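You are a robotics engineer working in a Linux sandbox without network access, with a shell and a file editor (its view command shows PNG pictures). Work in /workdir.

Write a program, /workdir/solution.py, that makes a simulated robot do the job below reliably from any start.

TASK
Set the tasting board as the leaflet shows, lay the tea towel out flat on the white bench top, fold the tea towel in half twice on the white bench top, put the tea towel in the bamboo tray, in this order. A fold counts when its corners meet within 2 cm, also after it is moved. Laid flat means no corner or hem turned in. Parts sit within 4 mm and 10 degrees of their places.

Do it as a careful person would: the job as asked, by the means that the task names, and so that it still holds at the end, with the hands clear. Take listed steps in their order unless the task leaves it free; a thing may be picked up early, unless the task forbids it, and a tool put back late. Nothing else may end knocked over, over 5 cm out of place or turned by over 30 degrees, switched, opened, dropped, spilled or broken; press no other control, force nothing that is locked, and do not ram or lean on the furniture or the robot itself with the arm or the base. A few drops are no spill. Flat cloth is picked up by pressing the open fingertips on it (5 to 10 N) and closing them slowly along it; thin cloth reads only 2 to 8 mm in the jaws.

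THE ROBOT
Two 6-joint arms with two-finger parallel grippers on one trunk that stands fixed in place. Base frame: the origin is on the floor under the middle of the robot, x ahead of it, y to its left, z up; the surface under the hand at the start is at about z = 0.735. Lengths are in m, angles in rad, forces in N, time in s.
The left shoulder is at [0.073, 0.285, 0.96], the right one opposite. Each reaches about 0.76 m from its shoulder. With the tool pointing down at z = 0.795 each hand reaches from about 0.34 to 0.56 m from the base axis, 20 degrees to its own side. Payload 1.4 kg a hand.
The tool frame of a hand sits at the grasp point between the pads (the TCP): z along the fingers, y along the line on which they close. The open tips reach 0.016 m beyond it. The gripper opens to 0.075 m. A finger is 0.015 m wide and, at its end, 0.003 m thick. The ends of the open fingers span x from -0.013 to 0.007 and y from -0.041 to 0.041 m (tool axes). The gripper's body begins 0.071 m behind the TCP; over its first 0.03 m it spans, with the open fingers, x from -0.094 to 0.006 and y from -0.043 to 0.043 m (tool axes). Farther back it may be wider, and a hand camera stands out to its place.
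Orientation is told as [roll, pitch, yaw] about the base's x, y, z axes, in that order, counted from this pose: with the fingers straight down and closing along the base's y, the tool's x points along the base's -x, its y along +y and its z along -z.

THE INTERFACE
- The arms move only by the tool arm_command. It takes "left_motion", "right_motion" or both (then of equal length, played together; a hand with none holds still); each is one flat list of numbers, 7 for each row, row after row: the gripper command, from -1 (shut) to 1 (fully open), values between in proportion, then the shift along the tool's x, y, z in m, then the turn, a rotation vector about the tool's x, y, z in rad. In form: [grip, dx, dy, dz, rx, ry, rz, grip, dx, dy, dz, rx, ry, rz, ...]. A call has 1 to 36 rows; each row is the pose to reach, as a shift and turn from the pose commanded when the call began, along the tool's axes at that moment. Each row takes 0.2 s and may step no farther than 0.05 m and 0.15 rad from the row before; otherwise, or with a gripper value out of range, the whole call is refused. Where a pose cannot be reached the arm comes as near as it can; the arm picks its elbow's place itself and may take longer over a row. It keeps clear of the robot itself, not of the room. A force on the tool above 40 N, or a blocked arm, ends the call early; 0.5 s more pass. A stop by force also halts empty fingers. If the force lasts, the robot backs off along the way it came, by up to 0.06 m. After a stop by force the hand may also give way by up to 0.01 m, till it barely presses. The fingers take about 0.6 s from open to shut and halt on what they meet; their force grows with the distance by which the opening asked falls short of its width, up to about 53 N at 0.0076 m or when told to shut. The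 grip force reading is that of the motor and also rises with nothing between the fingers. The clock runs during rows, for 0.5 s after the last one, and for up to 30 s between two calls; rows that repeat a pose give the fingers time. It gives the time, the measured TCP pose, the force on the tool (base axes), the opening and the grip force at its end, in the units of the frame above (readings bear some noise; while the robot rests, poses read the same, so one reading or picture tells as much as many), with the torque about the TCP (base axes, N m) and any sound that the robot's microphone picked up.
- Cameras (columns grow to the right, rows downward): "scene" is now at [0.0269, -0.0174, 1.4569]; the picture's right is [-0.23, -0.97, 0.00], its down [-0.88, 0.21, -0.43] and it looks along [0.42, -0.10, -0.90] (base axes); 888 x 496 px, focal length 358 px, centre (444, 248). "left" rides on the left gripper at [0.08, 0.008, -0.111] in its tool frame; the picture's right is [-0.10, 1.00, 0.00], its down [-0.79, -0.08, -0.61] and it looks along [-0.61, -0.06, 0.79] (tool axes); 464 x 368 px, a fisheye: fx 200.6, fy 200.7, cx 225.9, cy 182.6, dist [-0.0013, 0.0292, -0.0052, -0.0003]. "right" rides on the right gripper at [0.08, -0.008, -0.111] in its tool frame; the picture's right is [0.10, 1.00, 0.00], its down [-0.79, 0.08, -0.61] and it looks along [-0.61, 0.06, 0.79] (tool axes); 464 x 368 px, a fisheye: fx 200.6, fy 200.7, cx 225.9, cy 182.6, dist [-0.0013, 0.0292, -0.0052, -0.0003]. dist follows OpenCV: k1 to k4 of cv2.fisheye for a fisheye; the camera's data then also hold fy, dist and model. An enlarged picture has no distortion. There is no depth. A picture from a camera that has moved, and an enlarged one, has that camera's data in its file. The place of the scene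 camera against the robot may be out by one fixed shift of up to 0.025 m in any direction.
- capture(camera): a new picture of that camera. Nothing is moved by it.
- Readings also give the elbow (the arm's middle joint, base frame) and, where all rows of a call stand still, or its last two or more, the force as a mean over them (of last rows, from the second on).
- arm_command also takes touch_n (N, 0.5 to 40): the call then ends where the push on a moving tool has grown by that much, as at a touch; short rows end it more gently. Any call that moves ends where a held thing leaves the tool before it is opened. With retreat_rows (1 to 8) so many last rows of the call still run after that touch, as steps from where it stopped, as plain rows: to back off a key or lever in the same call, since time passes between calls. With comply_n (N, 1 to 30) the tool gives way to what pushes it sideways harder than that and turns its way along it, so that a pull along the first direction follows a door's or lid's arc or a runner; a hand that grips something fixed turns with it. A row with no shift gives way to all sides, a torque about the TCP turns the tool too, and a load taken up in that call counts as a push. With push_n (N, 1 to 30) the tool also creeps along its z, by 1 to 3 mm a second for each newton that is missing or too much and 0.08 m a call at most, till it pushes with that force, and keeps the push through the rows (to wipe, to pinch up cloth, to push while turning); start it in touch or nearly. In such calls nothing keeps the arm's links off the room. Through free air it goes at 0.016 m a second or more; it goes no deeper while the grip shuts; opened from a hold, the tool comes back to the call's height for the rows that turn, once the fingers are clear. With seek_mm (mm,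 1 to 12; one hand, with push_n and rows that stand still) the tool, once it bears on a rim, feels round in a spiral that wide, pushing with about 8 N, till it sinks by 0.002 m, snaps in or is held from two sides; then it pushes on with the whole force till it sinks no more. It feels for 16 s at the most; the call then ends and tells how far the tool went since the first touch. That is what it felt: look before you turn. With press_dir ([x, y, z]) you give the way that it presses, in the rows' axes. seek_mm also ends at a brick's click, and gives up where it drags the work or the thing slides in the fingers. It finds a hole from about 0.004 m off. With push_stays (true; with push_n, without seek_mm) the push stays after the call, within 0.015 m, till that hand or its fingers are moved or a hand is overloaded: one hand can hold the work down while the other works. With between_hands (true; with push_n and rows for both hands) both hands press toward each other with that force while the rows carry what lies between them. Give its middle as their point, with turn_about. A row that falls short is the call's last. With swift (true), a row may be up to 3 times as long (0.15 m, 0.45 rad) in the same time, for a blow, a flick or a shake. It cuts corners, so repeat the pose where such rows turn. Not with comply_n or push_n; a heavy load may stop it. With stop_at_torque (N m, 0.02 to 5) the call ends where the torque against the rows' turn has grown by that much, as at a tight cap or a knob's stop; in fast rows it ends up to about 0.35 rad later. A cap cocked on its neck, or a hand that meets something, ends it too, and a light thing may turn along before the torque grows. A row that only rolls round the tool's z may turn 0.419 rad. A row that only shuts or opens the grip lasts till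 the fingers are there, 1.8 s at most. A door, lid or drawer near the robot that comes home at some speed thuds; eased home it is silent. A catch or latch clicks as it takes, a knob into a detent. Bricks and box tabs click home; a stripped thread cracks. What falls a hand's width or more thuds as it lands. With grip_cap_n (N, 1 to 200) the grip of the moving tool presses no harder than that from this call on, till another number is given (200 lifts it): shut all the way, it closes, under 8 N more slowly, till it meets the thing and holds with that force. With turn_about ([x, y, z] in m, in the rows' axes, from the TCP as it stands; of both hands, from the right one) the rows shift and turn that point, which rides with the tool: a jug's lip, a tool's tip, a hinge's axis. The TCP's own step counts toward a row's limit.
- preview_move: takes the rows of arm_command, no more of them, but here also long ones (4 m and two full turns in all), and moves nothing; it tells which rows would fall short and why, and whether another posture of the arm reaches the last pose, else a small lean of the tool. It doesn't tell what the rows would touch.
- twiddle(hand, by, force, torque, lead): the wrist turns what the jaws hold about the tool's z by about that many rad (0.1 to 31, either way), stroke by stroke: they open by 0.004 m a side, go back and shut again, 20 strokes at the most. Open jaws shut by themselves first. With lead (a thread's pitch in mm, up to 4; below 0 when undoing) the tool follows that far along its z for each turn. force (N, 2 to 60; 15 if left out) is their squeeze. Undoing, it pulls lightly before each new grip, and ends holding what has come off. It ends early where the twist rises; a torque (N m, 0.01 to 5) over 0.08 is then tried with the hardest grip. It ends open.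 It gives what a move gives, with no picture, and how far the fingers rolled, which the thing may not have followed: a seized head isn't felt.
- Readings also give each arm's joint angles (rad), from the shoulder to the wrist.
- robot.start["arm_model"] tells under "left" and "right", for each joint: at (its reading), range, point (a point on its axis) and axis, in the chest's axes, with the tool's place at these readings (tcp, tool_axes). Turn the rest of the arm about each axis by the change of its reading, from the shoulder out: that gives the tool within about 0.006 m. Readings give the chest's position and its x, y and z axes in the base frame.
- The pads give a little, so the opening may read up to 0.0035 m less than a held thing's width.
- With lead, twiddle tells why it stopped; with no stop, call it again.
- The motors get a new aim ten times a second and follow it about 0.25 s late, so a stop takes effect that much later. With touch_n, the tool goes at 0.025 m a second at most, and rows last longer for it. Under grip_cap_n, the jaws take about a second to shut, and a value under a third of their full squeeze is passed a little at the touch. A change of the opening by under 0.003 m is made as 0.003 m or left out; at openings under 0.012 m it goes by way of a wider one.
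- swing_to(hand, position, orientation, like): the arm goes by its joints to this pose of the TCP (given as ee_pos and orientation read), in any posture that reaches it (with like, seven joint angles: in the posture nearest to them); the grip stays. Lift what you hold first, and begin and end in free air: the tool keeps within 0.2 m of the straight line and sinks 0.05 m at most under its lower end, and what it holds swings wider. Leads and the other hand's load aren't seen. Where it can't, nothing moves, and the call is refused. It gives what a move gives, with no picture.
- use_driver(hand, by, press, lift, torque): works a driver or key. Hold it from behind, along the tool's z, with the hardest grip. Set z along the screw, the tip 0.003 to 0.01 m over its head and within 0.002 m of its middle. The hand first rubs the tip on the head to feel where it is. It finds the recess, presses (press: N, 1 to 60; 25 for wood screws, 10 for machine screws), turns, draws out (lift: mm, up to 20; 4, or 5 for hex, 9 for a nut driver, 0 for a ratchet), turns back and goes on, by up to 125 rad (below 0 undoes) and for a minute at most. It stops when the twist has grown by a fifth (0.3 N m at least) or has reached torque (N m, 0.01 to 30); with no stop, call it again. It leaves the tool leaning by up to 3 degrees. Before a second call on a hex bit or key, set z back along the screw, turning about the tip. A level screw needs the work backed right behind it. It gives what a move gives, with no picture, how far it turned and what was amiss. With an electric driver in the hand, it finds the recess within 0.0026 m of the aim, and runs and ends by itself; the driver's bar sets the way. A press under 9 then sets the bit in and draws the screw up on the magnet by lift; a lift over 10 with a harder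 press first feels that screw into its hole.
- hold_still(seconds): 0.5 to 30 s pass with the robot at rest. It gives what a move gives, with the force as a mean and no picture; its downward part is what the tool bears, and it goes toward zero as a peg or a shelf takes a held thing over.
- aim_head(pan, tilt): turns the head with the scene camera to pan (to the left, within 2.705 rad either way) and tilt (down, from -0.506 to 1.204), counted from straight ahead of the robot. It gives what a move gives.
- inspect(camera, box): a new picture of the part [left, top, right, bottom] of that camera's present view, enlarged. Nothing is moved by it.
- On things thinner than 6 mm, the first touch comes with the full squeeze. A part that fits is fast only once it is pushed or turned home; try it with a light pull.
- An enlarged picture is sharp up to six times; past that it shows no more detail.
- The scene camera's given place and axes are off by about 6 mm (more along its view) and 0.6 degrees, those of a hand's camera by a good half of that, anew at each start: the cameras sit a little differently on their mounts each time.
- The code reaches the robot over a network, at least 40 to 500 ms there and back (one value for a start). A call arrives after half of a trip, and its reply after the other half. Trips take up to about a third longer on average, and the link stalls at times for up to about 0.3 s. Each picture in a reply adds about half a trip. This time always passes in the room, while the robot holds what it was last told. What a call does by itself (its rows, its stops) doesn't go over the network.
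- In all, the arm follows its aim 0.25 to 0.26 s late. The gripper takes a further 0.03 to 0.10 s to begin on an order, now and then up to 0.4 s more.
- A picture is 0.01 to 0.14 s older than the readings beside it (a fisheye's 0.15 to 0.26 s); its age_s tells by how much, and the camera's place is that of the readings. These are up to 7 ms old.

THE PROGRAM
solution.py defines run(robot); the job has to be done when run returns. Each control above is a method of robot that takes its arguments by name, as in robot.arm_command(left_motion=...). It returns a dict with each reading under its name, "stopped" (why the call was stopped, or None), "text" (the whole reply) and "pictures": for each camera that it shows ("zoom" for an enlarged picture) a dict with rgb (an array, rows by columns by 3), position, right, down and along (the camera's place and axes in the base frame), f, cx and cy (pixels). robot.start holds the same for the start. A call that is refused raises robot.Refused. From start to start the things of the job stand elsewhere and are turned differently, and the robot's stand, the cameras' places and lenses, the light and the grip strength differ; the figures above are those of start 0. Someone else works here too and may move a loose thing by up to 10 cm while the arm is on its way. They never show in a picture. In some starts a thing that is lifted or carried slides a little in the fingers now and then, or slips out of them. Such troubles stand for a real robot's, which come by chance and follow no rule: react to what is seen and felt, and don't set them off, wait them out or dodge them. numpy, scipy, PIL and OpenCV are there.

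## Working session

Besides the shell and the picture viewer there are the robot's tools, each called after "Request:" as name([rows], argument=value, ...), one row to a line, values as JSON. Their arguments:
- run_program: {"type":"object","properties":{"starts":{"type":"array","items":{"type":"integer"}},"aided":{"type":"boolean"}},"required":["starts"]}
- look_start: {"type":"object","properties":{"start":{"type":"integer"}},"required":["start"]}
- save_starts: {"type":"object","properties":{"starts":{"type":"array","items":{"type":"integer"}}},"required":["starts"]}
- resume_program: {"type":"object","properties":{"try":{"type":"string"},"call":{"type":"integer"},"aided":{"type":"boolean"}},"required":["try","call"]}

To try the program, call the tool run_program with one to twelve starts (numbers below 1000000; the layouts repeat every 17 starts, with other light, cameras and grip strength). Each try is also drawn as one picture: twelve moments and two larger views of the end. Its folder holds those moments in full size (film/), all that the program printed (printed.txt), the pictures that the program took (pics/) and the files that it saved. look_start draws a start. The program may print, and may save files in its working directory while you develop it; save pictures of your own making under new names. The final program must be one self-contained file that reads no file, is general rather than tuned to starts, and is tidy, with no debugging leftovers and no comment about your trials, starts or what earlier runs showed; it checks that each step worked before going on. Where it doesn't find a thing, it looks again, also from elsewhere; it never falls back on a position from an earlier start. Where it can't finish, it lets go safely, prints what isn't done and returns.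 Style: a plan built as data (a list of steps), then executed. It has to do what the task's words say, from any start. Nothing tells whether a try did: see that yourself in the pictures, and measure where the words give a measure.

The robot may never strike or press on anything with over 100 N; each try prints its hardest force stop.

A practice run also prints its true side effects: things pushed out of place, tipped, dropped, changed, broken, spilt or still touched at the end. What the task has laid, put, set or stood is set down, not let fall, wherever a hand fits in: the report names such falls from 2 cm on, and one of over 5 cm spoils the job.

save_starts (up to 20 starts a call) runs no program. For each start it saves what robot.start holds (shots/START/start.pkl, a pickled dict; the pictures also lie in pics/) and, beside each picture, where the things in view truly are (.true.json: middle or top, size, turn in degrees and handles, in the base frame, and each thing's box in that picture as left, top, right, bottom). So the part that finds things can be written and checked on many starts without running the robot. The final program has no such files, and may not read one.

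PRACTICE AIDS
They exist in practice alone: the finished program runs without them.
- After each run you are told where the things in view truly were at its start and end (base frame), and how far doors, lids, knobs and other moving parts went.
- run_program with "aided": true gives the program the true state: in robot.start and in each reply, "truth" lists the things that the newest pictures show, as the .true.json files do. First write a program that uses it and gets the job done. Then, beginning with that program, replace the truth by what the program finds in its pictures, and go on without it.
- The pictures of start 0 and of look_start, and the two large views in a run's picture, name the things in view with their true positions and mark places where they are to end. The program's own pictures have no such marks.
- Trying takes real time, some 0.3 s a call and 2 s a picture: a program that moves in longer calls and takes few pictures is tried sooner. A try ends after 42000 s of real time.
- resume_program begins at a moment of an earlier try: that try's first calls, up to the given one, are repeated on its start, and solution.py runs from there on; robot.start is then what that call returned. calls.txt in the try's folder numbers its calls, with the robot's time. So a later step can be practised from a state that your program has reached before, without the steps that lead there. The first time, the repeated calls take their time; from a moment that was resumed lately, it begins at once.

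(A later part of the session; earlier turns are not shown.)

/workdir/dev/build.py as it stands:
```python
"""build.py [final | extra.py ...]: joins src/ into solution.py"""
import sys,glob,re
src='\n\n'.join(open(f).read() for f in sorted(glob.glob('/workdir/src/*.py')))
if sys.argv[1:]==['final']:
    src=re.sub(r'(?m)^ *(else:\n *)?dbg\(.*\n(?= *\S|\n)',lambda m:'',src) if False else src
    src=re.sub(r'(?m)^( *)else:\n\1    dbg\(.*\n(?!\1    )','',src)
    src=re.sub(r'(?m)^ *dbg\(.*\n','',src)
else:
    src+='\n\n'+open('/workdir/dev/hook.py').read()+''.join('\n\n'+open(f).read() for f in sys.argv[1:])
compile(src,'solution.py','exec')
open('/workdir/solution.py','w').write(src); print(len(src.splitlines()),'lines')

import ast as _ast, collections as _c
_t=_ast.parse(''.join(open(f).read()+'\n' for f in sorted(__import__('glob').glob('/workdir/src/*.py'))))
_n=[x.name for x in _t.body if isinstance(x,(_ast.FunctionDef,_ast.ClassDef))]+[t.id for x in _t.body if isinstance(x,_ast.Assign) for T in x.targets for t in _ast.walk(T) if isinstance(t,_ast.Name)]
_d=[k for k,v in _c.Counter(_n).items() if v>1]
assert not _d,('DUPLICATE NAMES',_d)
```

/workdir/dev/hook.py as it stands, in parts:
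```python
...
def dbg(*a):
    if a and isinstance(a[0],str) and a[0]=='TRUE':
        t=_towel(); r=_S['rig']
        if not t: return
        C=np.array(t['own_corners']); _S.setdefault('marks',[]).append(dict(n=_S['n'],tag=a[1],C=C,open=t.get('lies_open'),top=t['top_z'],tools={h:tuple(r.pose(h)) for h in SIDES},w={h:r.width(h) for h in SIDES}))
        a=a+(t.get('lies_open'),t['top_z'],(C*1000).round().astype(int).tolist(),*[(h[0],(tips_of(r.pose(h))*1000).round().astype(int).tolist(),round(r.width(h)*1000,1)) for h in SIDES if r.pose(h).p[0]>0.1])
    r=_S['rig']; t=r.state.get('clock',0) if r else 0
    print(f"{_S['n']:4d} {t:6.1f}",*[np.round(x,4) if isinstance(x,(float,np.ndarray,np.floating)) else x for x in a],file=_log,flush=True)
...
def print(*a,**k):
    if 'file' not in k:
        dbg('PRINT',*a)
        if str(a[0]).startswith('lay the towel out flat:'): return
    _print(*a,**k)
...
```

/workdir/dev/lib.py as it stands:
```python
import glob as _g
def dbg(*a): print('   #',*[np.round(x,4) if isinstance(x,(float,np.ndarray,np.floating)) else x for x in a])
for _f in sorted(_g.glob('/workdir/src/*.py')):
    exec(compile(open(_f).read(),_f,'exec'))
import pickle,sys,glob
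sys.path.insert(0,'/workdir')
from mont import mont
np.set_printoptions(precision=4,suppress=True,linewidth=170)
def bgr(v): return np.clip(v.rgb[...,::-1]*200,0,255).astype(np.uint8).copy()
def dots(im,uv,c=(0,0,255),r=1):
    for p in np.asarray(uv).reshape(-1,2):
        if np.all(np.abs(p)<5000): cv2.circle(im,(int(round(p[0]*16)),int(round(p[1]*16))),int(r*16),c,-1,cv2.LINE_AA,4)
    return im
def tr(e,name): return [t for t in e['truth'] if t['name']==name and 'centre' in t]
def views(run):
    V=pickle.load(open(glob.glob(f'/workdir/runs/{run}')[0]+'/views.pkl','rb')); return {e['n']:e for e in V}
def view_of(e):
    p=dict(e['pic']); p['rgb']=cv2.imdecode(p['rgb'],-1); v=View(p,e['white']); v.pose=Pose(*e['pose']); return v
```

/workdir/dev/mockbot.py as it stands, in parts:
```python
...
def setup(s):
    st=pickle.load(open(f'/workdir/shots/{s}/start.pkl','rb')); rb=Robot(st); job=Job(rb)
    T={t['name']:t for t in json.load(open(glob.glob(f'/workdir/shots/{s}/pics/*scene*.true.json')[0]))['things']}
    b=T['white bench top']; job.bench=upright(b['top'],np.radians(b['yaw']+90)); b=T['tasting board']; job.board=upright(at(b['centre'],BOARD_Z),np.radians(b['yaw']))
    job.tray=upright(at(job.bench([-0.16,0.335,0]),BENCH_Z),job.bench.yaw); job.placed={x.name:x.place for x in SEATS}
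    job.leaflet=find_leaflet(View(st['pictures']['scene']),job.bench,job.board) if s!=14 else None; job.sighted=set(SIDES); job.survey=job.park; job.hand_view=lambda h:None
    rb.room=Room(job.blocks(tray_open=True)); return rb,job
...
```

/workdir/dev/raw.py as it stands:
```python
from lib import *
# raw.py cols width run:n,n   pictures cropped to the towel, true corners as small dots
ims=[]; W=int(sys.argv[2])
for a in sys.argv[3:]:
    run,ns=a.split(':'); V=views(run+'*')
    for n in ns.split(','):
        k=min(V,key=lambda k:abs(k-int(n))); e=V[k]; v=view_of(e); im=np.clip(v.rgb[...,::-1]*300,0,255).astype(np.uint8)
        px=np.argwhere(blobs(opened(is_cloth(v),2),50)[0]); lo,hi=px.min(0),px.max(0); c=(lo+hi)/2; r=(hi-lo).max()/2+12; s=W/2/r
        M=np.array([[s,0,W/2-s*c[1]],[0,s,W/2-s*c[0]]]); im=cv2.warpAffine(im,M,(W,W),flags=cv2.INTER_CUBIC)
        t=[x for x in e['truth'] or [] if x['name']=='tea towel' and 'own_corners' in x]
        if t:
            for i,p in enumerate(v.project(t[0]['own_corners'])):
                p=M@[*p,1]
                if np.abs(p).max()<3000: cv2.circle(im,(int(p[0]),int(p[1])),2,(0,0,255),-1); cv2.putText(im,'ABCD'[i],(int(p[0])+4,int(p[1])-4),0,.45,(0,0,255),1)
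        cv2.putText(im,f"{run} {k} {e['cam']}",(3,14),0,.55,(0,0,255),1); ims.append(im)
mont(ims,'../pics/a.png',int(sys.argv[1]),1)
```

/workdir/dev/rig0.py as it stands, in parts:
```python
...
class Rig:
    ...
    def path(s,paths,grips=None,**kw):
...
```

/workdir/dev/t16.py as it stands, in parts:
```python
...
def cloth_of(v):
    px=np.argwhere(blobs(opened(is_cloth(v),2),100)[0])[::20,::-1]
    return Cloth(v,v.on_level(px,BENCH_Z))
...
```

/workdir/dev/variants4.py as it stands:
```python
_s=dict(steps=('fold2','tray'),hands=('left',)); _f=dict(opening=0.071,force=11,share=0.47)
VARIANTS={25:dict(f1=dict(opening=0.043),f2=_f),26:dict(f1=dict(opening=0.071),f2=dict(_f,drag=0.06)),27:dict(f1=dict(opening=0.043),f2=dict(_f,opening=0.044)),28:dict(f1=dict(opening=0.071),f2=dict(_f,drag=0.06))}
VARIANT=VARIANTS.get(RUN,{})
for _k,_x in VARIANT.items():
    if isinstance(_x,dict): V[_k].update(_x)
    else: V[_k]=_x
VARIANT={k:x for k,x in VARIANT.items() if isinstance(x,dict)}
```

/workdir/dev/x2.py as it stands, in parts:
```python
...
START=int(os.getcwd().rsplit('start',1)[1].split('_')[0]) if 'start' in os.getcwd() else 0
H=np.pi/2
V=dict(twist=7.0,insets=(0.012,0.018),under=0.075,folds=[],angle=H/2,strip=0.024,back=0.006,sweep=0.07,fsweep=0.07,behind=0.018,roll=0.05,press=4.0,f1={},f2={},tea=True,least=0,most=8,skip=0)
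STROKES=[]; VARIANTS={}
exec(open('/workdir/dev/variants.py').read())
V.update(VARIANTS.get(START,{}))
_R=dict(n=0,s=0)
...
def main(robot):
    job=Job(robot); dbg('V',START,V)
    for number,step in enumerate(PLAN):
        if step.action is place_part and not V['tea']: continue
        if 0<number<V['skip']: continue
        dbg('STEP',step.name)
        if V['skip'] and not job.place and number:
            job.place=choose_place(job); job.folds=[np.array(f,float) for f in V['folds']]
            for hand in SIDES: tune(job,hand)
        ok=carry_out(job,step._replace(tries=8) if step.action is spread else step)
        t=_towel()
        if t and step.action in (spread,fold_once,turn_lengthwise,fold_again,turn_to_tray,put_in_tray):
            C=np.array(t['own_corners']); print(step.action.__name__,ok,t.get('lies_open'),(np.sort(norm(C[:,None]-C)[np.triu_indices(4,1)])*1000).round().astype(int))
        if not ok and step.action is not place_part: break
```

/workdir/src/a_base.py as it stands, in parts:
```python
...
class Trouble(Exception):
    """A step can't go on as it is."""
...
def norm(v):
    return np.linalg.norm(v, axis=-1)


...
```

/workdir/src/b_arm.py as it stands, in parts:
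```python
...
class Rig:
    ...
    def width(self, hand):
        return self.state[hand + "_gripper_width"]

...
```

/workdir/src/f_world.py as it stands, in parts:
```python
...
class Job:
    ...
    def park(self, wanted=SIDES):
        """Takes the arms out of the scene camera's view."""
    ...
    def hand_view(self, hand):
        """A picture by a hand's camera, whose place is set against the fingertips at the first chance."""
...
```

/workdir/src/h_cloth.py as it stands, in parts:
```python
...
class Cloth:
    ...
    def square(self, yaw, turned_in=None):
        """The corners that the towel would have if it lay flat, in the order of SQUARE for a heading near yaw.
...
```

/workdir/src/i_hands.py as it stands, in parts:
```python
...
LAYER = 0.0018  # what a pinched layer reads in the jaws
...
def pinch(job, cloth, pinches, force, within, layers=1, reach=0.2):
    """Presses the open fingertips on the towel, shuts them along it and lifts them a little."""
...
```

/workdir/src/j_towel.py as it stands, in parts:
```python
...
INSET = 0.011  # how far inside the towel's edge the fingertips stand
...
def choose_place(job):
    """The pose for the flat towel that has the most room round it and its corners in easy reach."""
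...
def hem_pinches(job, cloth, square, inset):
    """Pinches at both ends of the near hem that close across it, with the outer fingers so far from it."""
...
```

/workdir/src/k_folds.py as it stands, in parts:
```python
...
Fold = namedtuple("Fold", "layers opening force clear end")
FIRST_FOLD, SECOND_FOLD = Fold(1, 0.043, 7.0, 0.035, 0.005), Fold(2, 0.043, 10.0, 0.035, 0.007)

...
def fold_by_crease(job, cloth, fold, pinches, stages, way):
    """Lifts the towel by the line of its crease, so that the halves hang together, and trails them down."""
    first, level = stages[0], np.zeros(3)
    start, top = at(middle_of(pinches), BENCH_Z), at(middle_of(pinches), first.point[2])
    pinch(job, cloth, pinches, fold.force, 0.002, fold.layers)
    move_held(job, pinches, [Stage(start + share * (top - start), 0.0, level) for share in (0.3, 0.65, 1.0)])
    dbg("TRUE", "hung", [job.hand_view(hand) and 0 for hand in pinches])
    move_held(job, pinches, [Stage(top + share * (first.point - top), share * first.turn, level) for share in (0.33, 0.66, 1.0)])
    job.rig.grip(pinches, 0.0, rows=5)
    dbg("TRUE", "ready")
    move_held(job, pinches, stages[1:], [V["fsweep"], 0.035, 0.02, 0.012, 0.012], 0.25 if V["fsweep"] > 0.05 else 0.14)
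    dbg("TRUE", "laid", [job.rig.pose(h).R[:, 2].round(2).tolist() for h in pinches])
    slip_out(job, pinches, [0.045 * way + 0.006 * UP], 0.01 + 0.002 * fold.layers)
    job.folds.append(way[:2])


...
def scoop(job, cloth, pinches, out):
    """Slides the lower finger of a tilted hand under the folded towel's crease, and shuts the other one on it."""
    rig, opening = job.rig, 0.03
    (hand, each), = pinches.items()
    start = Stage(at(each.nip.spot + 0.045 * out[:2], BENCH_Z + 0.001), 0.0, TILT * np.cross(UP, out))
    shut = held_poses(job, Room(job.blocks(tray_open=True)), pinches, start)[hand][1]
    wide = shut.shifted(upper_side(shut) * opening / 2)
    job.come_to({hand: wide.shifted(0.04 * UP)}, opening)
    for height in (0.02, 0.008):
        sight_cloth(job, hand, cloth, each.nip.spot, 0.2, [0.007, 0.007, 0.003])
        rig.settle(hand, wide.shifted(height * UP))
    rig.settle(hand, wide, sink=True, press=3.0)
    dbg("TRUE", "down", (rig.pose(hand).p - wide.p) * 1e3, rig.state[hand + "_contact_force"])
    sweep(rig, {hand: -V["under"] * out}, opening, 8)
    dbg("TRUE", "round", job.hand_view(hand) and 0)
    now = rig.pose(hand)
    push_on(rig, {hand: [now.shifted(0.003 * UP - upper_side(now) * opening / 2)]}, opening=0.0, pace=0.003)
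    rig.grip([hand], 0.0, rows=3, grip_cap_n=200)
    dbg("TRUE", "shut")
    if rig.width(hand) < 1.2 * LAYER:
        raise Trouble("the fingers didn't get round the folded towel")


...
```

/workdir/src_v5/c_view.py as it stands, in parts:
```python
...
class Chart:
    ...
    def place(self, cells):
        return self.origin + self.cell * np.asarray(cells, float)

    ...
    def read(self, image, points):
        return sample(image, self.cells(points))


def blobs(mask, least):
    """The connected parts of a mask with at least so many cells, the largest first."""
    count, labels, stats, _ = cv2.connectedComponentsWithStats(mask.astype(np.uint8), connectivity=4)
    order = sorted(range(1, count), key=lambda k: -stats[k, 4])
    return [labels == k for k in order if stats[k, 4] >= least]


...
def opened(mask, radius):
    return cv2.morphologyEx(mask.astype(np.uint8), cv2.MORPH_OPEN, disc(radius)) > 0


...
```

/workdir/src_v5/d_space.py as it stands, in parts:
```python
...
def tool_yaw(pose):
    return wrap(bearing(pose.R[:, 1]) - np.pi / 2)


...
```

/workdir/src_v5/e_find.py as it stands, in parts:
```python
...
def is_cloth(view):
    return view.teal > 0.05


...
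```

View /workdir/pics/a.png

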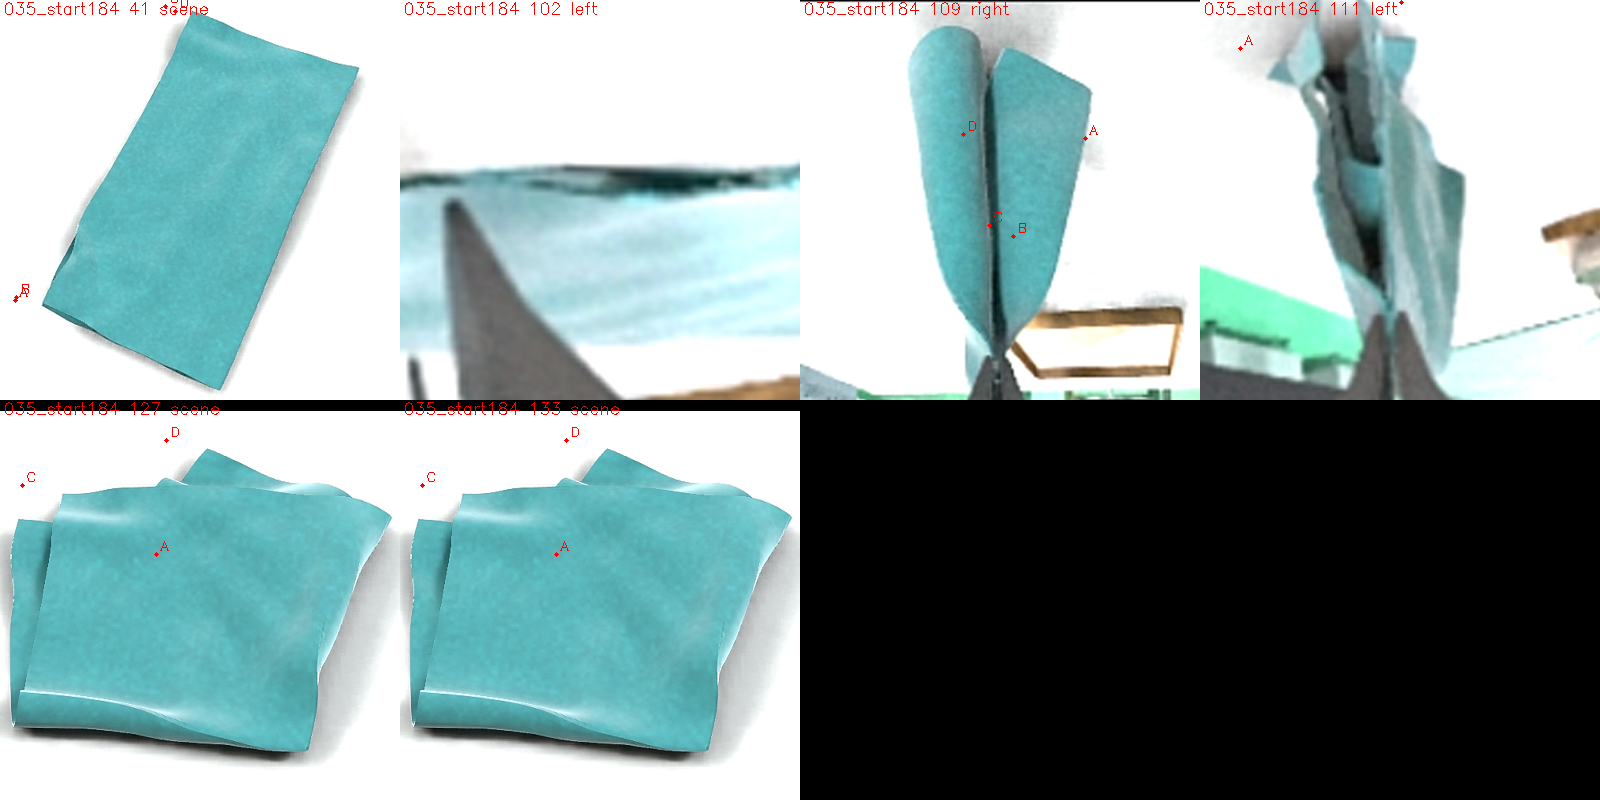

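```bash
cd /workdir; python3 - <<'E'
import re
p='src/k_folds.py'; s=open(p).read()
s=s.replace('''    if rig.width(hand) < 1.2 * LAYER:
        raise Trouble("the fingers didn't get round the folded towel")
''','''    if rig.width(hand) < 0.35 * LAYER:
        raise Trouble("the fingers didn't get round the folded towel")
''')
s=s.replace("Fold(2, 0.043, 10.0, 0.035, 0.007)","Fold(2, 0.071, 10.0, 0.035, 0.007)")
s=s.replace('''    pinch(job, cloth, pinches, fold.force, 0.002, fold.layers)
''','''    pinch(job, cloth, pinches, fold.force, V["within"], fold.layers)
    dbg("TRUE", "held", [job.hand_view(hand) and 0 for hand in pinches])
''')
open(p,'w').write(s)
p='dev/x2.py'; s=open(p).read()
s=s.replace("V.update(VARIANTS.get(START,{}))","RUN=int(os.path.basename(os.getcwd())[:3]) if 'start' in os.getcwd() else 0\nV.update(VARIANTS.get(START,{})); V.update(VARIANTS.get(('run',RUN),{}))")
s=s.replace("V=dict(twist","V=dict(within=0.003,stop=99,twist")
s=s.replace("        if 0<number<V['skip']: continue\n","        if 0<number<V['skip'] or number>V['stop']: continue\n")
s=s.replace("if not ok and step.action is not place_part: break","if not ok and step.action is not place_part: break\n        if t and step.action is fold_again and norm(C[:,None]-C).max()>0.05: break")
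open(p,'w').write(s)
p='dev/raw.py'; s=open(p).read()
s=s.replace("px=np.argwhere(blobs(opened(is_cloth(v),2),50)[0]);","px=np.argwhere((blobs(opened(is_cloth(v),2),50) or [np.ones(im.shape[:2],bool)])[0]);")
open(p,'w').write(s)
E
cd dev; cat > variants.py <<'E'
VARIANTS={184:dict(tea=False,skip=9,folds=[[-0.408,-0.913]]),
('run',36):dict(insets=(0.012,0.022)),
('run',37):dict(insets=(0.014,0.018),f2=dict(opening=0.06,force=7.0)),
}
E
python3 build.py x2.py; timeout 500 python3 mock.py 14 2>&1 | tail -30 | cut -c1-200
```

```text
2623 lines
14 [ 0.43 -0.  ] over hemlay 
 crease pinches ('right', [0.43, -0.143], [0.0, 0.0, -1.0], 1.57, 0.86) ('left', [0.43, 0.133], [0.0, -0.12, -0.99], -1.57, 0.86)
f1 [ 0.42 -0.  ] 0.00 0.00 
 slide right 1.89987739439134 1.5707963705062848 [ 0.468 -0.005] [ 0.43  -0.005] 4.371138828673793e-08
turn 
 crease pinches ('right', [0.43, -0.067], [-0.0, 0.66, -0.75], 1.57, 0.67) ('left', [0.43, 0.051], [0.0, -0.66, -0.75], -1.57, np.float64(0.47))
f2[gap -5 [press_on, settle] ] [ 0.42 -0.02] 0.00 0.00 
 slide right 1.8769135430703132 -1.5707963705062848 [ 0.468 -0.025] [0.41   0.0345] 1.5707963064555273
turn tray 
```

Request:
resume_program(try="035_start184", call=798, aided=true)

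```text
start 184: the program ran to its end; ended at 1381 s after 130 calls; force stops 3, the hardest at 43 N; side effects: none; picture: runs/036_start184/film.png
truly, at the start (base frame, m): tasting board middle [0.514, -0.411, 0.743], turned -87.0 degrees; clay teapot middle [0.366, -0.133, 0.759], turned 106.0 degrees; teapot lid middle [0.382, -0.469, 0.748], turned -164.0 degrees; tasting cup middle [0.366, -0.242, 0.752], turned -98.0 degrees; tasting cup middle [0.279, -0.293, 0.752], turned 46.0 degrees; tasting cup middle [0.383, -0.358, 0.752], turned 170.0 degrees; tea towel middle [0.512, -0.002, 0.751], its own corners [[0.503, 0.116, 0.736], [0.467, 0.011, 0.736], [0.57, -0.088, 0.736], [0.57, 0.045, 0.736]], 29% lying open; white bench top top [0.57, -0.01, 0.735], turned -90.0 degrees; bamboo tray top [0.41, 0.325, 0.739], turned -90.0 degrees; bamboo tray middle [0.41, 0.325, 0.746], turned -90.0 degrees
truly, at the end (base frame, m): tasting board middle [0.514, -0.411, 0.743], turned -87.0 degrees; clay teapot middle [0.55, -0.41, 0.769], turned -87.0 degrees; teapot lid middle [0.55, -0.407, 0.799], turned 59.0 degrees; tasting cup middle [0.476, -0.413, 0.762], turned 124.0 degrees; tasting cup middle [0.478, -0.481, 0.762], turned 8.0 degrees; tasting cup middle [0.47, -0.345, 0.762], turned 142.0 degrees; tea towel middle [0.425, 0.033, 0.74], its own corners [[0.502, -0.027, 0.737], [0.505, -0.016, 0.736], [0.511, -0.015, 0.748], [0.491, -0.03, 0.751]], 26% lying open; white bench top top [0.57, -0.01, 0.735], turned -90.0 degrees; bamboo tray top [0.41, 0.325, 0.739], turned -90.0 degrees; bamboo tray middle [0.41, 0.325, 0.746], turned -90.0 degrees
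fold_again True 0.27 [11 14 17 20 24 27]
turn_to_tray True 0.26 [11 13 18 19 25 25]
put the towel in the tray: stopped in row 5 (left hand): the force on the tool passed its limit at 40 N (the readings are from after the stop); the commanded pose is now the measured one
put the towel in the tray: stopped in row 5 (left hand): the force on the tool passed its limit at 40 N (the readings are from after the stop); the commanded pose is now the measured one
put_in_tray False 0.26 [11 13 18 19 25 25]
real 2970 clock 1380.9 calls 130
```

```bash
cd /workdir; cut -c1-220 runs/036_start184/dbg.txt | grep -v "cloth seen\|survey\|not a\|hover" | sed -n '8,80p'
```

```text
  21 1183.1 TRUE look 0.5 0.748 [[330, 95, 737], [331, 94, 739], [591, -17, 748], [588, -26, 745]]
  21 1183.1 QUAD [0.298 0.143 0.289 0.146] [-0.408 -0.913]
  21 1183.1 crease pinches ('right', [0.403, -0.102], [0.27, 0.6, -0.75], 1.15, 0.72) ('left', [0.449, -0.001], [-0.27, -0.6, -0.75], -1.99, 0.63)
  21 1183.1 lay plan 0.2319 [ 0.415 -0.02   0.742] [-1. -0. -0.] 0.4205
  37 1213.1 pressed right 3.2222 [-3.428 -3.505  0.   ] [2.0, -0.3, 9.2]
  46 1224.7 pressed left 2.9115 [-2.829 -0.3    0.   ] [1.8, -0.9, 10.3]
  46 1224.7 TRUE pressed 0.51 0.749 [[330, 95, 737], [331, 94, 740], [591, -18, 749], [588, -27, 745]] ('l', [446, -1, 737], 70.7) ('r', [400, -105, 737], 71.1)
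  48 1246.5 TRUE shut 0.4 0.767 [[361, 86, 737], [363, 82, 738], [554, 4, 748], [556, -12, 746]] ('l', [445, -4, 737], 4.2) ('r', [401, -105, 737], 3.0)
  49 1248.0 TRUE lifted 0.39 0.783 [[362, 83, 737], [364, 80, 739], [555, 0, 747], [557, -15, 744]] ('l', [443, -9, 754], 4.2) ('r', [406, -102, 756], 3.0)
  53 1251.2 TRUE held [0, 0] 0.39 0.783 [[363, 83, 737], [364, 80, 739], [555, 0, 747], [557, -15, 744]] ('l', [443, -10, 755], 4.2) ('r', [406, -102, 756], 3.0)
  58 1257.5 TRUE hung [0, 0] 0.08 0.914 [[454, 28, 763], [451, 28, 766], [476, 40, 778], [467, 18, 765]] ('l', [444, -5, 879], 4.2) ('r', [408, -102, 887], 3.0)
  60 1263.2 TRUE ready 0.09 0.914 [[630, 68, 772], [622, 67, 774], [638, 91, 790], [635, 57, 775]] ('l', [610, 29, 883], 4.2) ('r', [618, -76, 883], 3.0)
  61 1266.3 TRUE laid [[0.53, 0.66, -0.53], [0.53, -0.66, -0.53]] 0.24 0.769 [[528, 77, 737], [517, 81, 736], [516, 90, 748], [530, 66, 751]] ('l', [410, 30, 742], 4.2) ('r', [415, -74, 744], 3.0)
  63 1269.5 TRUE opened 0.24 0.778 [[529, 77, 737], [518, 81, 736], [517, 90, 748], [531, 66, 751]] ('l', [413, 26, 752], 14.1) ('r', [427, -70, 755], 14.4)
  64 1271.4 TRUE out 0.27 0.756 [[528, 76, 737], [518, 81, 736], [517, 89, 748], [530, 66, 751]] ('l', [362, 22, 760], 14.1) ('r', [383, -71, 765], 14.4)
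  72 1281.0 TRUE look 0.27 0.756 [[528, 76, 737], [518, 81, 736], [517, 89, 748], [530, 66, 751]]
  72 1281.0 FOLD2 [0.144 0.137 0.157 0.156] [0.155 0.153 0.155 0.153] [0.001 0.004 0.004 0.015]
  72 1281.0 PRINT fold_again True 0.27 [11 14 17 20 24 27]
  72 1281.0 STEP turn the towel to the tray
  78 1281.0 TRUE look 0.27 0.756 [[528, 76, 737], [518, 81, 736], [517, 89, 748], [530, 66, 751]]
  78 1281.0 slide left 1.8622 -1.6956 [ 0.46  -0.014] [0.419 0.022] 0.0014
  89 1307.4 pressed left 4.6064 [-2.575  0.834 -2.152] [-1.8, 1.7, 8.1]
  89 1307.4 TRUE pressed 0.27 0.756 [[528, 76, 736], [518, 80, 736], [517, 89, 748], [530, 66, 752]] ('l', [457, -14, 737], 74.9)
  90 1313.6 TRUE slid [-3.0, 2.1, 5.2] 0.26 0.76 [[502, -26, 737], [505, -15, 736], [510, -14, 749], [490, -29, 752]] ('l', [421, 21, 736], 74.9)
  91 1315.5 PRINT turn_to_tray True 0.26 [11 13 18 19 25 25]
  91 1315.5 STEP put the towel in the tray
  98 1323.2 TRUE look 0.26 0.756 [[502, -27, 737], [505, -16, 736], [511, -15, 748], [491, -30, 751]]
 107 1343.9 TRUE down [-6.677  2.634 -7.277] [-1.0, 0.0, 3.0] 0.26 0.756 [[502, -27, 737], [505, -16, 736], [511, -15, 748], [491, -30, 751]] ('l', [399, 97, 739], 29.6)
 108 1345.7 STOP stopped in row 5 (left hand): the force on the tool passed its limit at 40 N (th ('l', [0.402, 0.092, 0.751], [-0.1, 0.2, 0.2]) ('r', [0.058, -0.558, 0.973], [0.0, 0.5, 0.4]) gap 0.512
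 108 1345.7 PRINT put the towel in the tray: stopped in row 5 (left hand): the force on the tool passed its limit at 40 N (the readings are from after the stop); the commanded pose is now the measured one
 118 1355.3 TRUE look 0.26 0.756 [[502, -27, 737], [505, -16, 736], [511, -15, 748], [491, -30, 751]]
 127 1375.8 TRUE down [-2.521  4.03  -5.842] [-1.0, 0.2, 4.1] 0.26 0.756 [[502, -27, 737], [505, -16, 736], [511, -15, 748], [491, -30, 751]] ('l', [403, 99, 741], 30.8)
 128 1377.6 STOP stopped in row 5 (left hand): the force on the tool passed its limit at 40 N (th ('l', [0.407, 0.092, 0.752], [-0.1, 0.1, 0.1]) ('r', [0.058, -0.558, 0.973], [0.7, -0.2, 0.0]) gap 0.511
 128 1377.6 PRINT put the towel in the tray: stopped in row 5 (left hand): the force on the tool passed its limit at 40 N (the readings are from after the stop); the commanded pose is now the measured one
 130 1380.9 PRINT put_in_tray False 0.26 [11 13 18 19 25 25]
```

```bash
cd /workdir/dev; python3 raw.py 4 400 036_start184:21,51,53,56,58,72,86,98; grep -n "def regrasp" -A28 x5.py | cut -c1-200 | head -60
```

```text
(no output)
```

View /workdir/pics/a.png

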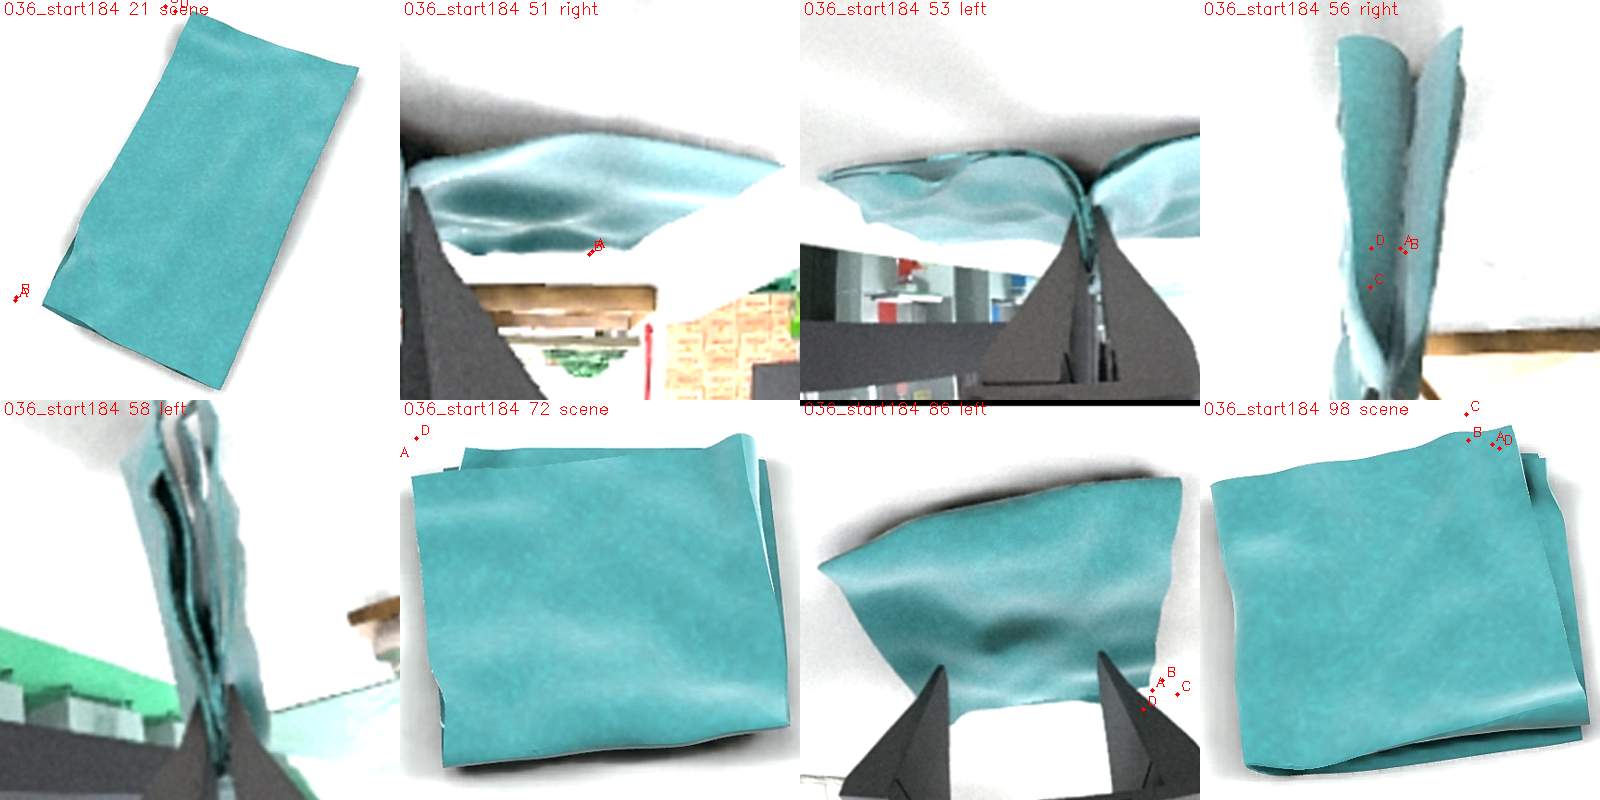

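```bash
cd /workdir/dev; cp -r ../src ../src_v6; cat t30.py | head -30; cat t16.py | head -30; cat mockbot.py; grep -n "GAPS\|LAY" ../runs/034_start192/dbg.txt | cut -c1-120
```

```text
from t16 import *
import rounds,os,time
def picture(v,c,sq,G,label,C=None,size=300):
    im,px=draw(c,None,label,size,v) if 0 else (None,None)
    im=np.clip(c.chart.draw(v,v.rgb)[...,::-1]*280,0,255).astype(np.uint8); k=size/im.shape[0]
    im=np.ascontiguousarray(cv2.resize(im,(size,size),interpolation=cv2.INTER_AREA).transpose(1,0,2)[::-1,::-1]); px=lambda p:(size-1-c.chart.cells(p)*k)[...,::-1]
    if sq is not None: cv2.polylines(im,[px(sq).round().astype(np.int32)],True,(0,0,255),1)
    for g in G:
        u=px(g.point-0.035*g.way).astype(int); cv2.putText(im,f'{g.size*1e3:.0f}',(int(u[0])-7,int(u[1])+5),0,.45,(0,0,255) if g.size>0.009 else (80,0,0),1)
    if C is not None:
        for u in px(np.array(C)[:,:2]).astype(int): cv2.circle(im,(int(u[0]),int(u[1])),2,(0,200,255),-1)
    cv2.putText(im,label,(size//4,size//2),0,.45,(0,0,0),1); return im
if __name__=='__main__':
  ims=[]
  for d in sorted(glob.glob('/workdir/runs/018_*')):
    R=[r for r in rounds.parse(d) if 'after' in r and 'laid' in r and r['after']['open']>=0.8]
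    if not R: continue
    V=views(os.path.basename(d))
    for r in R[::2]:
        v=view_of(V[r['after']['n']]); c=cloth_of(v); t=time.time(); sq=c.square(0.0); G=c.gaps(sq)
        ims.append(picture(v,c,sq,G,f"{d[-3:]} {r['after']['n']} {r['after']['open']} {c.area/TOWEL_SIDE**2:.2f}",r['after']['C']))
  print(time.time()-t,len(ims)); V=views('032*'); v=view_of(V[88]); c=cloth_of(v); sq=c.square(0.0,0.0)
  mont([picture(v,c,sq,c.gaps(sq),'032')]+ims[:19],'../pics/a.png',5,1)
from lib import *
def cloth_of(v):
    px=np.argwhere(blobs(opened(is_cloth(v),2),100)[0])[::20,::-1]
    return Cloth(v,v.on_level(px,BENCH_Z))
def draw(c,C=None,label='',size=380,view=None):
    im=np.clip(c.chart.draw(view,view.rgb)[...,::-1]*250,0,255).astype(np.uint8); n=im.shape[0]; k=size/n
    im=np.ascontiguousarray(cv2.resize(im,(size,size),interpolation=cv2.INTER_AREA if k<1 else cv2.INTER_LINEAR).transpose(1,0,2)[::-1,::-1])
    px=lambda p:(size-1-c.chart.cells(p)*k)[...,::-1]
    for q in c.corners():
        u=px(q.point).astype(int); col=(0,0,255) if q.trust>0.4 else (255,0,0)
        cv2.circle(im,tuple(u.tolist()),2,col,-1)
        if q.trust>0.08: cv2.putText(im,f'{q.trust*100:.0f}',(int(u[0])+4,int(u[1])-4),0,.45,col,1)
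    if C is not None:
        for i,u in enumerate(px(np.array(C)).astype(int)): cv2.putText(im,'abcd'[i],(int(u[0])-4,int(u[1])+4),0,.5,(0,200,255),2)
    cv2.putText(im,label,(3,14),0,.45,(0,0,0),1); return im,px
def towel_truth(e):
    t=[x for x in e['truth'] or [] if x['name']=='tea towel' and 'own_corners' in x]; return t[0] if t else None
if __name__=='__main__':
    ims=[]
    for run in ['010_start2','010_start5','010_start16']:
        V=views(run); L=[int(l.split()[0]) for l in open(f'/workdir/runs/{run}/dbg.txt') if 'TRUE look' in l]
        for k in L[:2]:
            v=view_of(V[k]); ims.append(draw(cloth_of(v),towel_truth(V[k])['own_corners'],f'{run} {k}',310,v)[0])
    for d in sorted(glob.glob('/workdir/runs/008_*')):
        L=pickle.load(open(d+'/log.pkl','rb')); w=L and View(L[0]['pic']).white
        for e in L[1:]:
            if e['cam']!='scene' and 'zoom' not in e['cam']: continue
            v=View(e['pic'],w)
            if is_cloth(v).mean()>0.15 and not is_cloth(v)[:,0].any():
                ims.append(draw(cloth_of(v),towel_truth(e)['own_corners'],d[-7:],310,v)[0]); break
class Robot:
    class Refused(Exception): pass
    def __init__(s,st):
        s.start={k:v for k,v in st.items() if k!='pictures'}; s.st=dict(s.start); s.worst=9; s.rows=0; s.gap=1; s.room=None; s.clear=1
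        s.P={h:Rig(s).reading(h) for h in SIDES}
    def preview_move(s,**k): return dict(text='')
    def arm_command(s,**k):
        rows={}; where=[f.name for f in __import__('traceback').extract_stack() if f.name not in('move','play','call','_c','arm_command','trial','<module>','push_on','haul')][-2:]
        for h in SIDES:
            if h+'_motion' not in k: continue
            R=np.reshape(k[h+'_motion'],(-1,7)); assert len(R)<=36; P0=s.P[h]; last=P0; rows[h]=[]
            for r in R:
                P=P0@Pose(r[1:4],rot(r[4:])); m=3 if k.get('swift') else 1; assert norm(P.p-last.p)<0.0501*m and norm(rotvec(last.R.T@P.R))<0.1501*m; last=P; A=P; P=P.shifted(UP*max(BENCH_Z+0.001-tips_of(P)[2],0)); rows[h].append(P)
                w=min(slack(h,P),body_gap(h,A)/0.015)
                if w<s.worst: s.worst=w; s.swhere=(h[0],P.p.round(2).tolist(),*where)
                if s.room:
                    B=hand_balls(max((r[0]+1)/2*.075,0.002)); g=s.room.gap(P,B)
                    if g<s.clear: s.clear=g; s.where=(h[0],P.p.round(2).tolist(),int(np.argmin([Room([b]).gap(P,B) for b in s.room.blocks])),*where)
            s.P[h]=A; s.st[h+'_ee_pos']=P.p; s.st[h+'_orientation']=Rotation.from_matrix(P.R@TOOL_DOWN).as_euler('xyz'); s.st[h+'_gripper_width']=max((r[0]+1)/2*.075,0.006)
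            s.st[h+"_contact_force"]=[0,0,0]; s.st[h+'_joint angles']=np.insert(joints_for(h,P),2,0)
        s.rows+=len(R)
        if k.get('swift') and 0: h='left'; print('swift',[round(float(norm(b.p-a.p)),3) for a,b in zip(rows[h],rows[h][1:])],[round(float(P.R[2,2]),2) for P in rows[h]])
        for i in range(0,len(R),2):
            g=arms_gap({h:rows[h][i] if h in rows else s.P[h] for h in SIDES},hand_balls(0.02))
            if g<s.gap: s.gap=g; s.gwhere=where
        return dict(s.st,stopped=None,text='')
def synth(poly):
    mid=np.mean(poly,0); pic=dict(position=[*mid,1.5],right=[0,-1,0],down=[-1,0,0],along=[0,0,-1],f=900,cx=300,cy=300,rgb=np.full((600,600,3),200,np.uint8))
    v=View(pic,np.full(3,200.)); cv2.fillPoly(pic['rgb'],[np.round(v.project(lifted(poly,BENCH_Z))).astype(np.int32)],(70,140,138)); return Cloth(View(pic,np.full(3,200.)),lifted(poly,BENCH_Z))
def setup(s):
    st=pickle.load(open(f'/workdir/shots/{s}/start.pkl','rb')); rb=Robot(st); job=Job(rb)
    T={t['name']:t for t in json.load(open(glob.glob(f'/workdir/shots/{s}/pics/*scene*.true.json')[0]))['things']}
    b=T['white bench top']; job.bench=upright(b['top'],np.radians(b['yaw']+90)); b=T['tasting board']; job.board=upright(at(b['centre'],BOARD_Z),np.radians(b['yaw']))
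    job.tray=upright(at(job.bench([-0.16,0.335,0]),BENCH_Z),job.bench.yaw); job.placed={x.name:x.place for x in SEATS}
    job.leaflet=find_leaflet(View(st['pictures']['scene']),job.bench,job.board) if s!=14 else None; job.sighted=set(SIDES); job.survey=job.park; job.hand_view=lambda h:None
    rb.room=Room(job.blocks(tray_open=True)); return rb,job
lib.sight_cloth=lambda *a:None
def trial(name,rb,f,*a):
    rb.worst,rb.gap,rb.clear,rb.rows=9,1,1,0; t=time.time()
    try: f(*a); r=''
    except Trouble as x: r=str(x)
    bad=[f'slack {rb.worst:.2f} {rb.swhere}']*int(rb.worst<-0.1) if rb.worst<9 else []
    if rb.clear<0.002: bad.append(f'clear {rb.clear*1e3:.0f} {rb.where}')
    if rb.gap<0: bad.append(f'gap {rb.gap*1e3:.0f} {rb.gwhere}')
    print(name+('['+' '.join(bad+[r]).replace("'",'')+']' if bad or r else ''),end=' ')
_hang=lib.hang_up
def _h(job,c,p):
    t,a=_hang(job,c,p); return t,0.25
lib.hang_up=_h
21:  32  747.8 GAPS corners 34/28 16/8 16/18 29/21 0/0 0/0 0/0 0/0 0.975
24:  32  747.8 LAY corners 0.011
58:  91  824.1 GAPS corners 33/29 57/22 16/17 7/7 0/0 8/0 0/0 0/0 0.9321
60:  91  824.1 LAY hem 0.024
127: 207  974.6 GAPS hem 31/26 28/3 14/16 5/3 0/0 4/0 0/0 0/0 0.9553
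129: 207  974.6 LAY over 0.025
279: 463 1299.9 GAPS over 15/2 11/5 41/10 7/7 0/0 4/0 0/0 0/0 0.9499
281: 463 1299.9 LAY hem 0.024
320: 532 1385.5 GAPS hem 6/2 3/5 2/1 9/8 0/0 0/0 0/0 0/0 1.0056
323: 532 1385.5 LAY corners 0.011
353: 584 1446.8 GAPS corners 5/2 21/8 0/1 7/8 0/0 8/0 0/0 0/0 0.9854
355: 584 1446.8 LAY hem 0.024
418: 691 1579.7 GAPS hem 8/3 14/7 0/1 11/9 0/0 3/0 0/0 0/0 0.989
```

```bash
cd /workdir/dev; cat > t35.py <<'E'
from t30 import *
import json
exec(open('x2.py').read().split('def main')[0]); lib.V=V
exec(open('mockbot.py').read())
W=views('034*'); rb,job=setup(5); job.park(); job.place=choose_place(job); print(job.place.p,job.place.yaw, job.board.p)
lib.dbg=lambda *a:None
for n,inset in((32,.024),(532,INSET),(91,.024),(691,INSET)):
    c=cloth_of(view_of(W[n])); sq=c.square(job.place.yaw); print(n,sq.round(3).tolist())
    pp=lib.plan_pinches
    def spy(job,nips,**k):
        r=pp(job,nips,**k); print('   ',[(h,x[0].spot.round(3).tolist()) for h,x in nips.items()],r and [(round(p.ease,2),round(tool_yaw(p.tool),2),p.tool.R[2,2].round(2)) for p in r.values()]); return r
    lib.plan_pinches=spy; r=hem_pinches(job,c,sq,inset); lib.plan_pinches=pp; print(r and r[1])
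E
python3 t35.py; grep -n "preview" ../runs/034_start192/calls.txt | head -30
```

```text
259:259 190.5 s preview_move
260:260 190.6 s preview_move
261:261 190.9 s preview_move
303:303 249.8 s preview_move
356:356 327.9 s preview_move
389:389 383.6 s preview_move
390:390 383.9 s preview_move
391:391 384.1 s preview_move
419:419 413.2 s preview_move
420:420 413.4 s preview_move
421:421 413.6 s preview_move
452:452 446.7 s preview_move
487:487 495.3 s preview_move
522:522 544.9 s preview_move
523:523 545.0 s preview_move
524:524 545.4 s preview_move
556:556 598.1 s preview_move
607:607 665.0 s preview_move
608:608 665.2 s preview_move
676:676 750.4 s preview_move
677:677 750.6 s preview_move
678:678 750.7 s preview_move
679:679 751.0 s preview_move
680:680 751.3 s preview_move
740:740 826.7 s preview_move
785:785 887.3 s preview_move
786:786 887.4 s preview_move
811:811 917.2 s preview_move
836:836 946.2 s preview_move
861:861 976.5 s preview_moveTraceback (most recent call last):
  File "/workdir/dev/t35.py", line 3, in <module>
    exec(open('x2.py').read().split('def main')[0]); lib.V=V
                                                     ^^^
NameError: name 'lib' is not defined
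```

```bash
cd /workdir/dev; sed -i '1i import lib' t35.py; python3 t35.py;  awk '$1>1200 && $1<1240' ../runs/034_start192/calls.txt | grep preview
```

```text
[0.4   0.1   0.735] 0.0 [ 0.454 -0.219  0.751]
32 [[0.259, -0.052], [0.55, -0.082], [0.581, 0.209], [0.291, 0.239]]
    [('left', [0.332, 0.206]), ('right', [0.307, -0.02])] [(0.83, -1.67, np.float64(-0.99)), (0.83, 1.47, np.float64(-0.88))]
0.024
532 [[0.268, -0.023], [0.559, -0.052], [0.599, 0.237], [0.308, 0.266]]
    [('left', [0.336, 0.251]), ('right', [0.3, -0.015])] [(0.81, -1.67, np.float64(-0.99)), (0.92, 1.47, np.float64(-0.99))]
0.011
91 [[0.28, -0.035], [0.571, -0.057], [0.592, 0.235], [0.3, 0.256]]
    [('left', [0.344, 0.241]), ('right', [0.327, -0.005])] [(0.8, 1.5, np.float64(-1.0)), (0.91, 1.5, np.float64(-0.99))]
0.024
691 [[0.28, -0.043], [0.572, -0.05], [0.588, 0.241], [0.296, 0.249]]
    [('left', [0.327, 0.234]), ('right', [0.314, -0.004])] [(0.79, 1.54, np.float64(-1.0)), (0.89, 1.54, np.float64(-0.97))]
0.011
1201 1387.5 s preview_move
1202 1387.6 s preview_move
1203 1387.7 s preview_move
1204 1387.9 s preview_move
```

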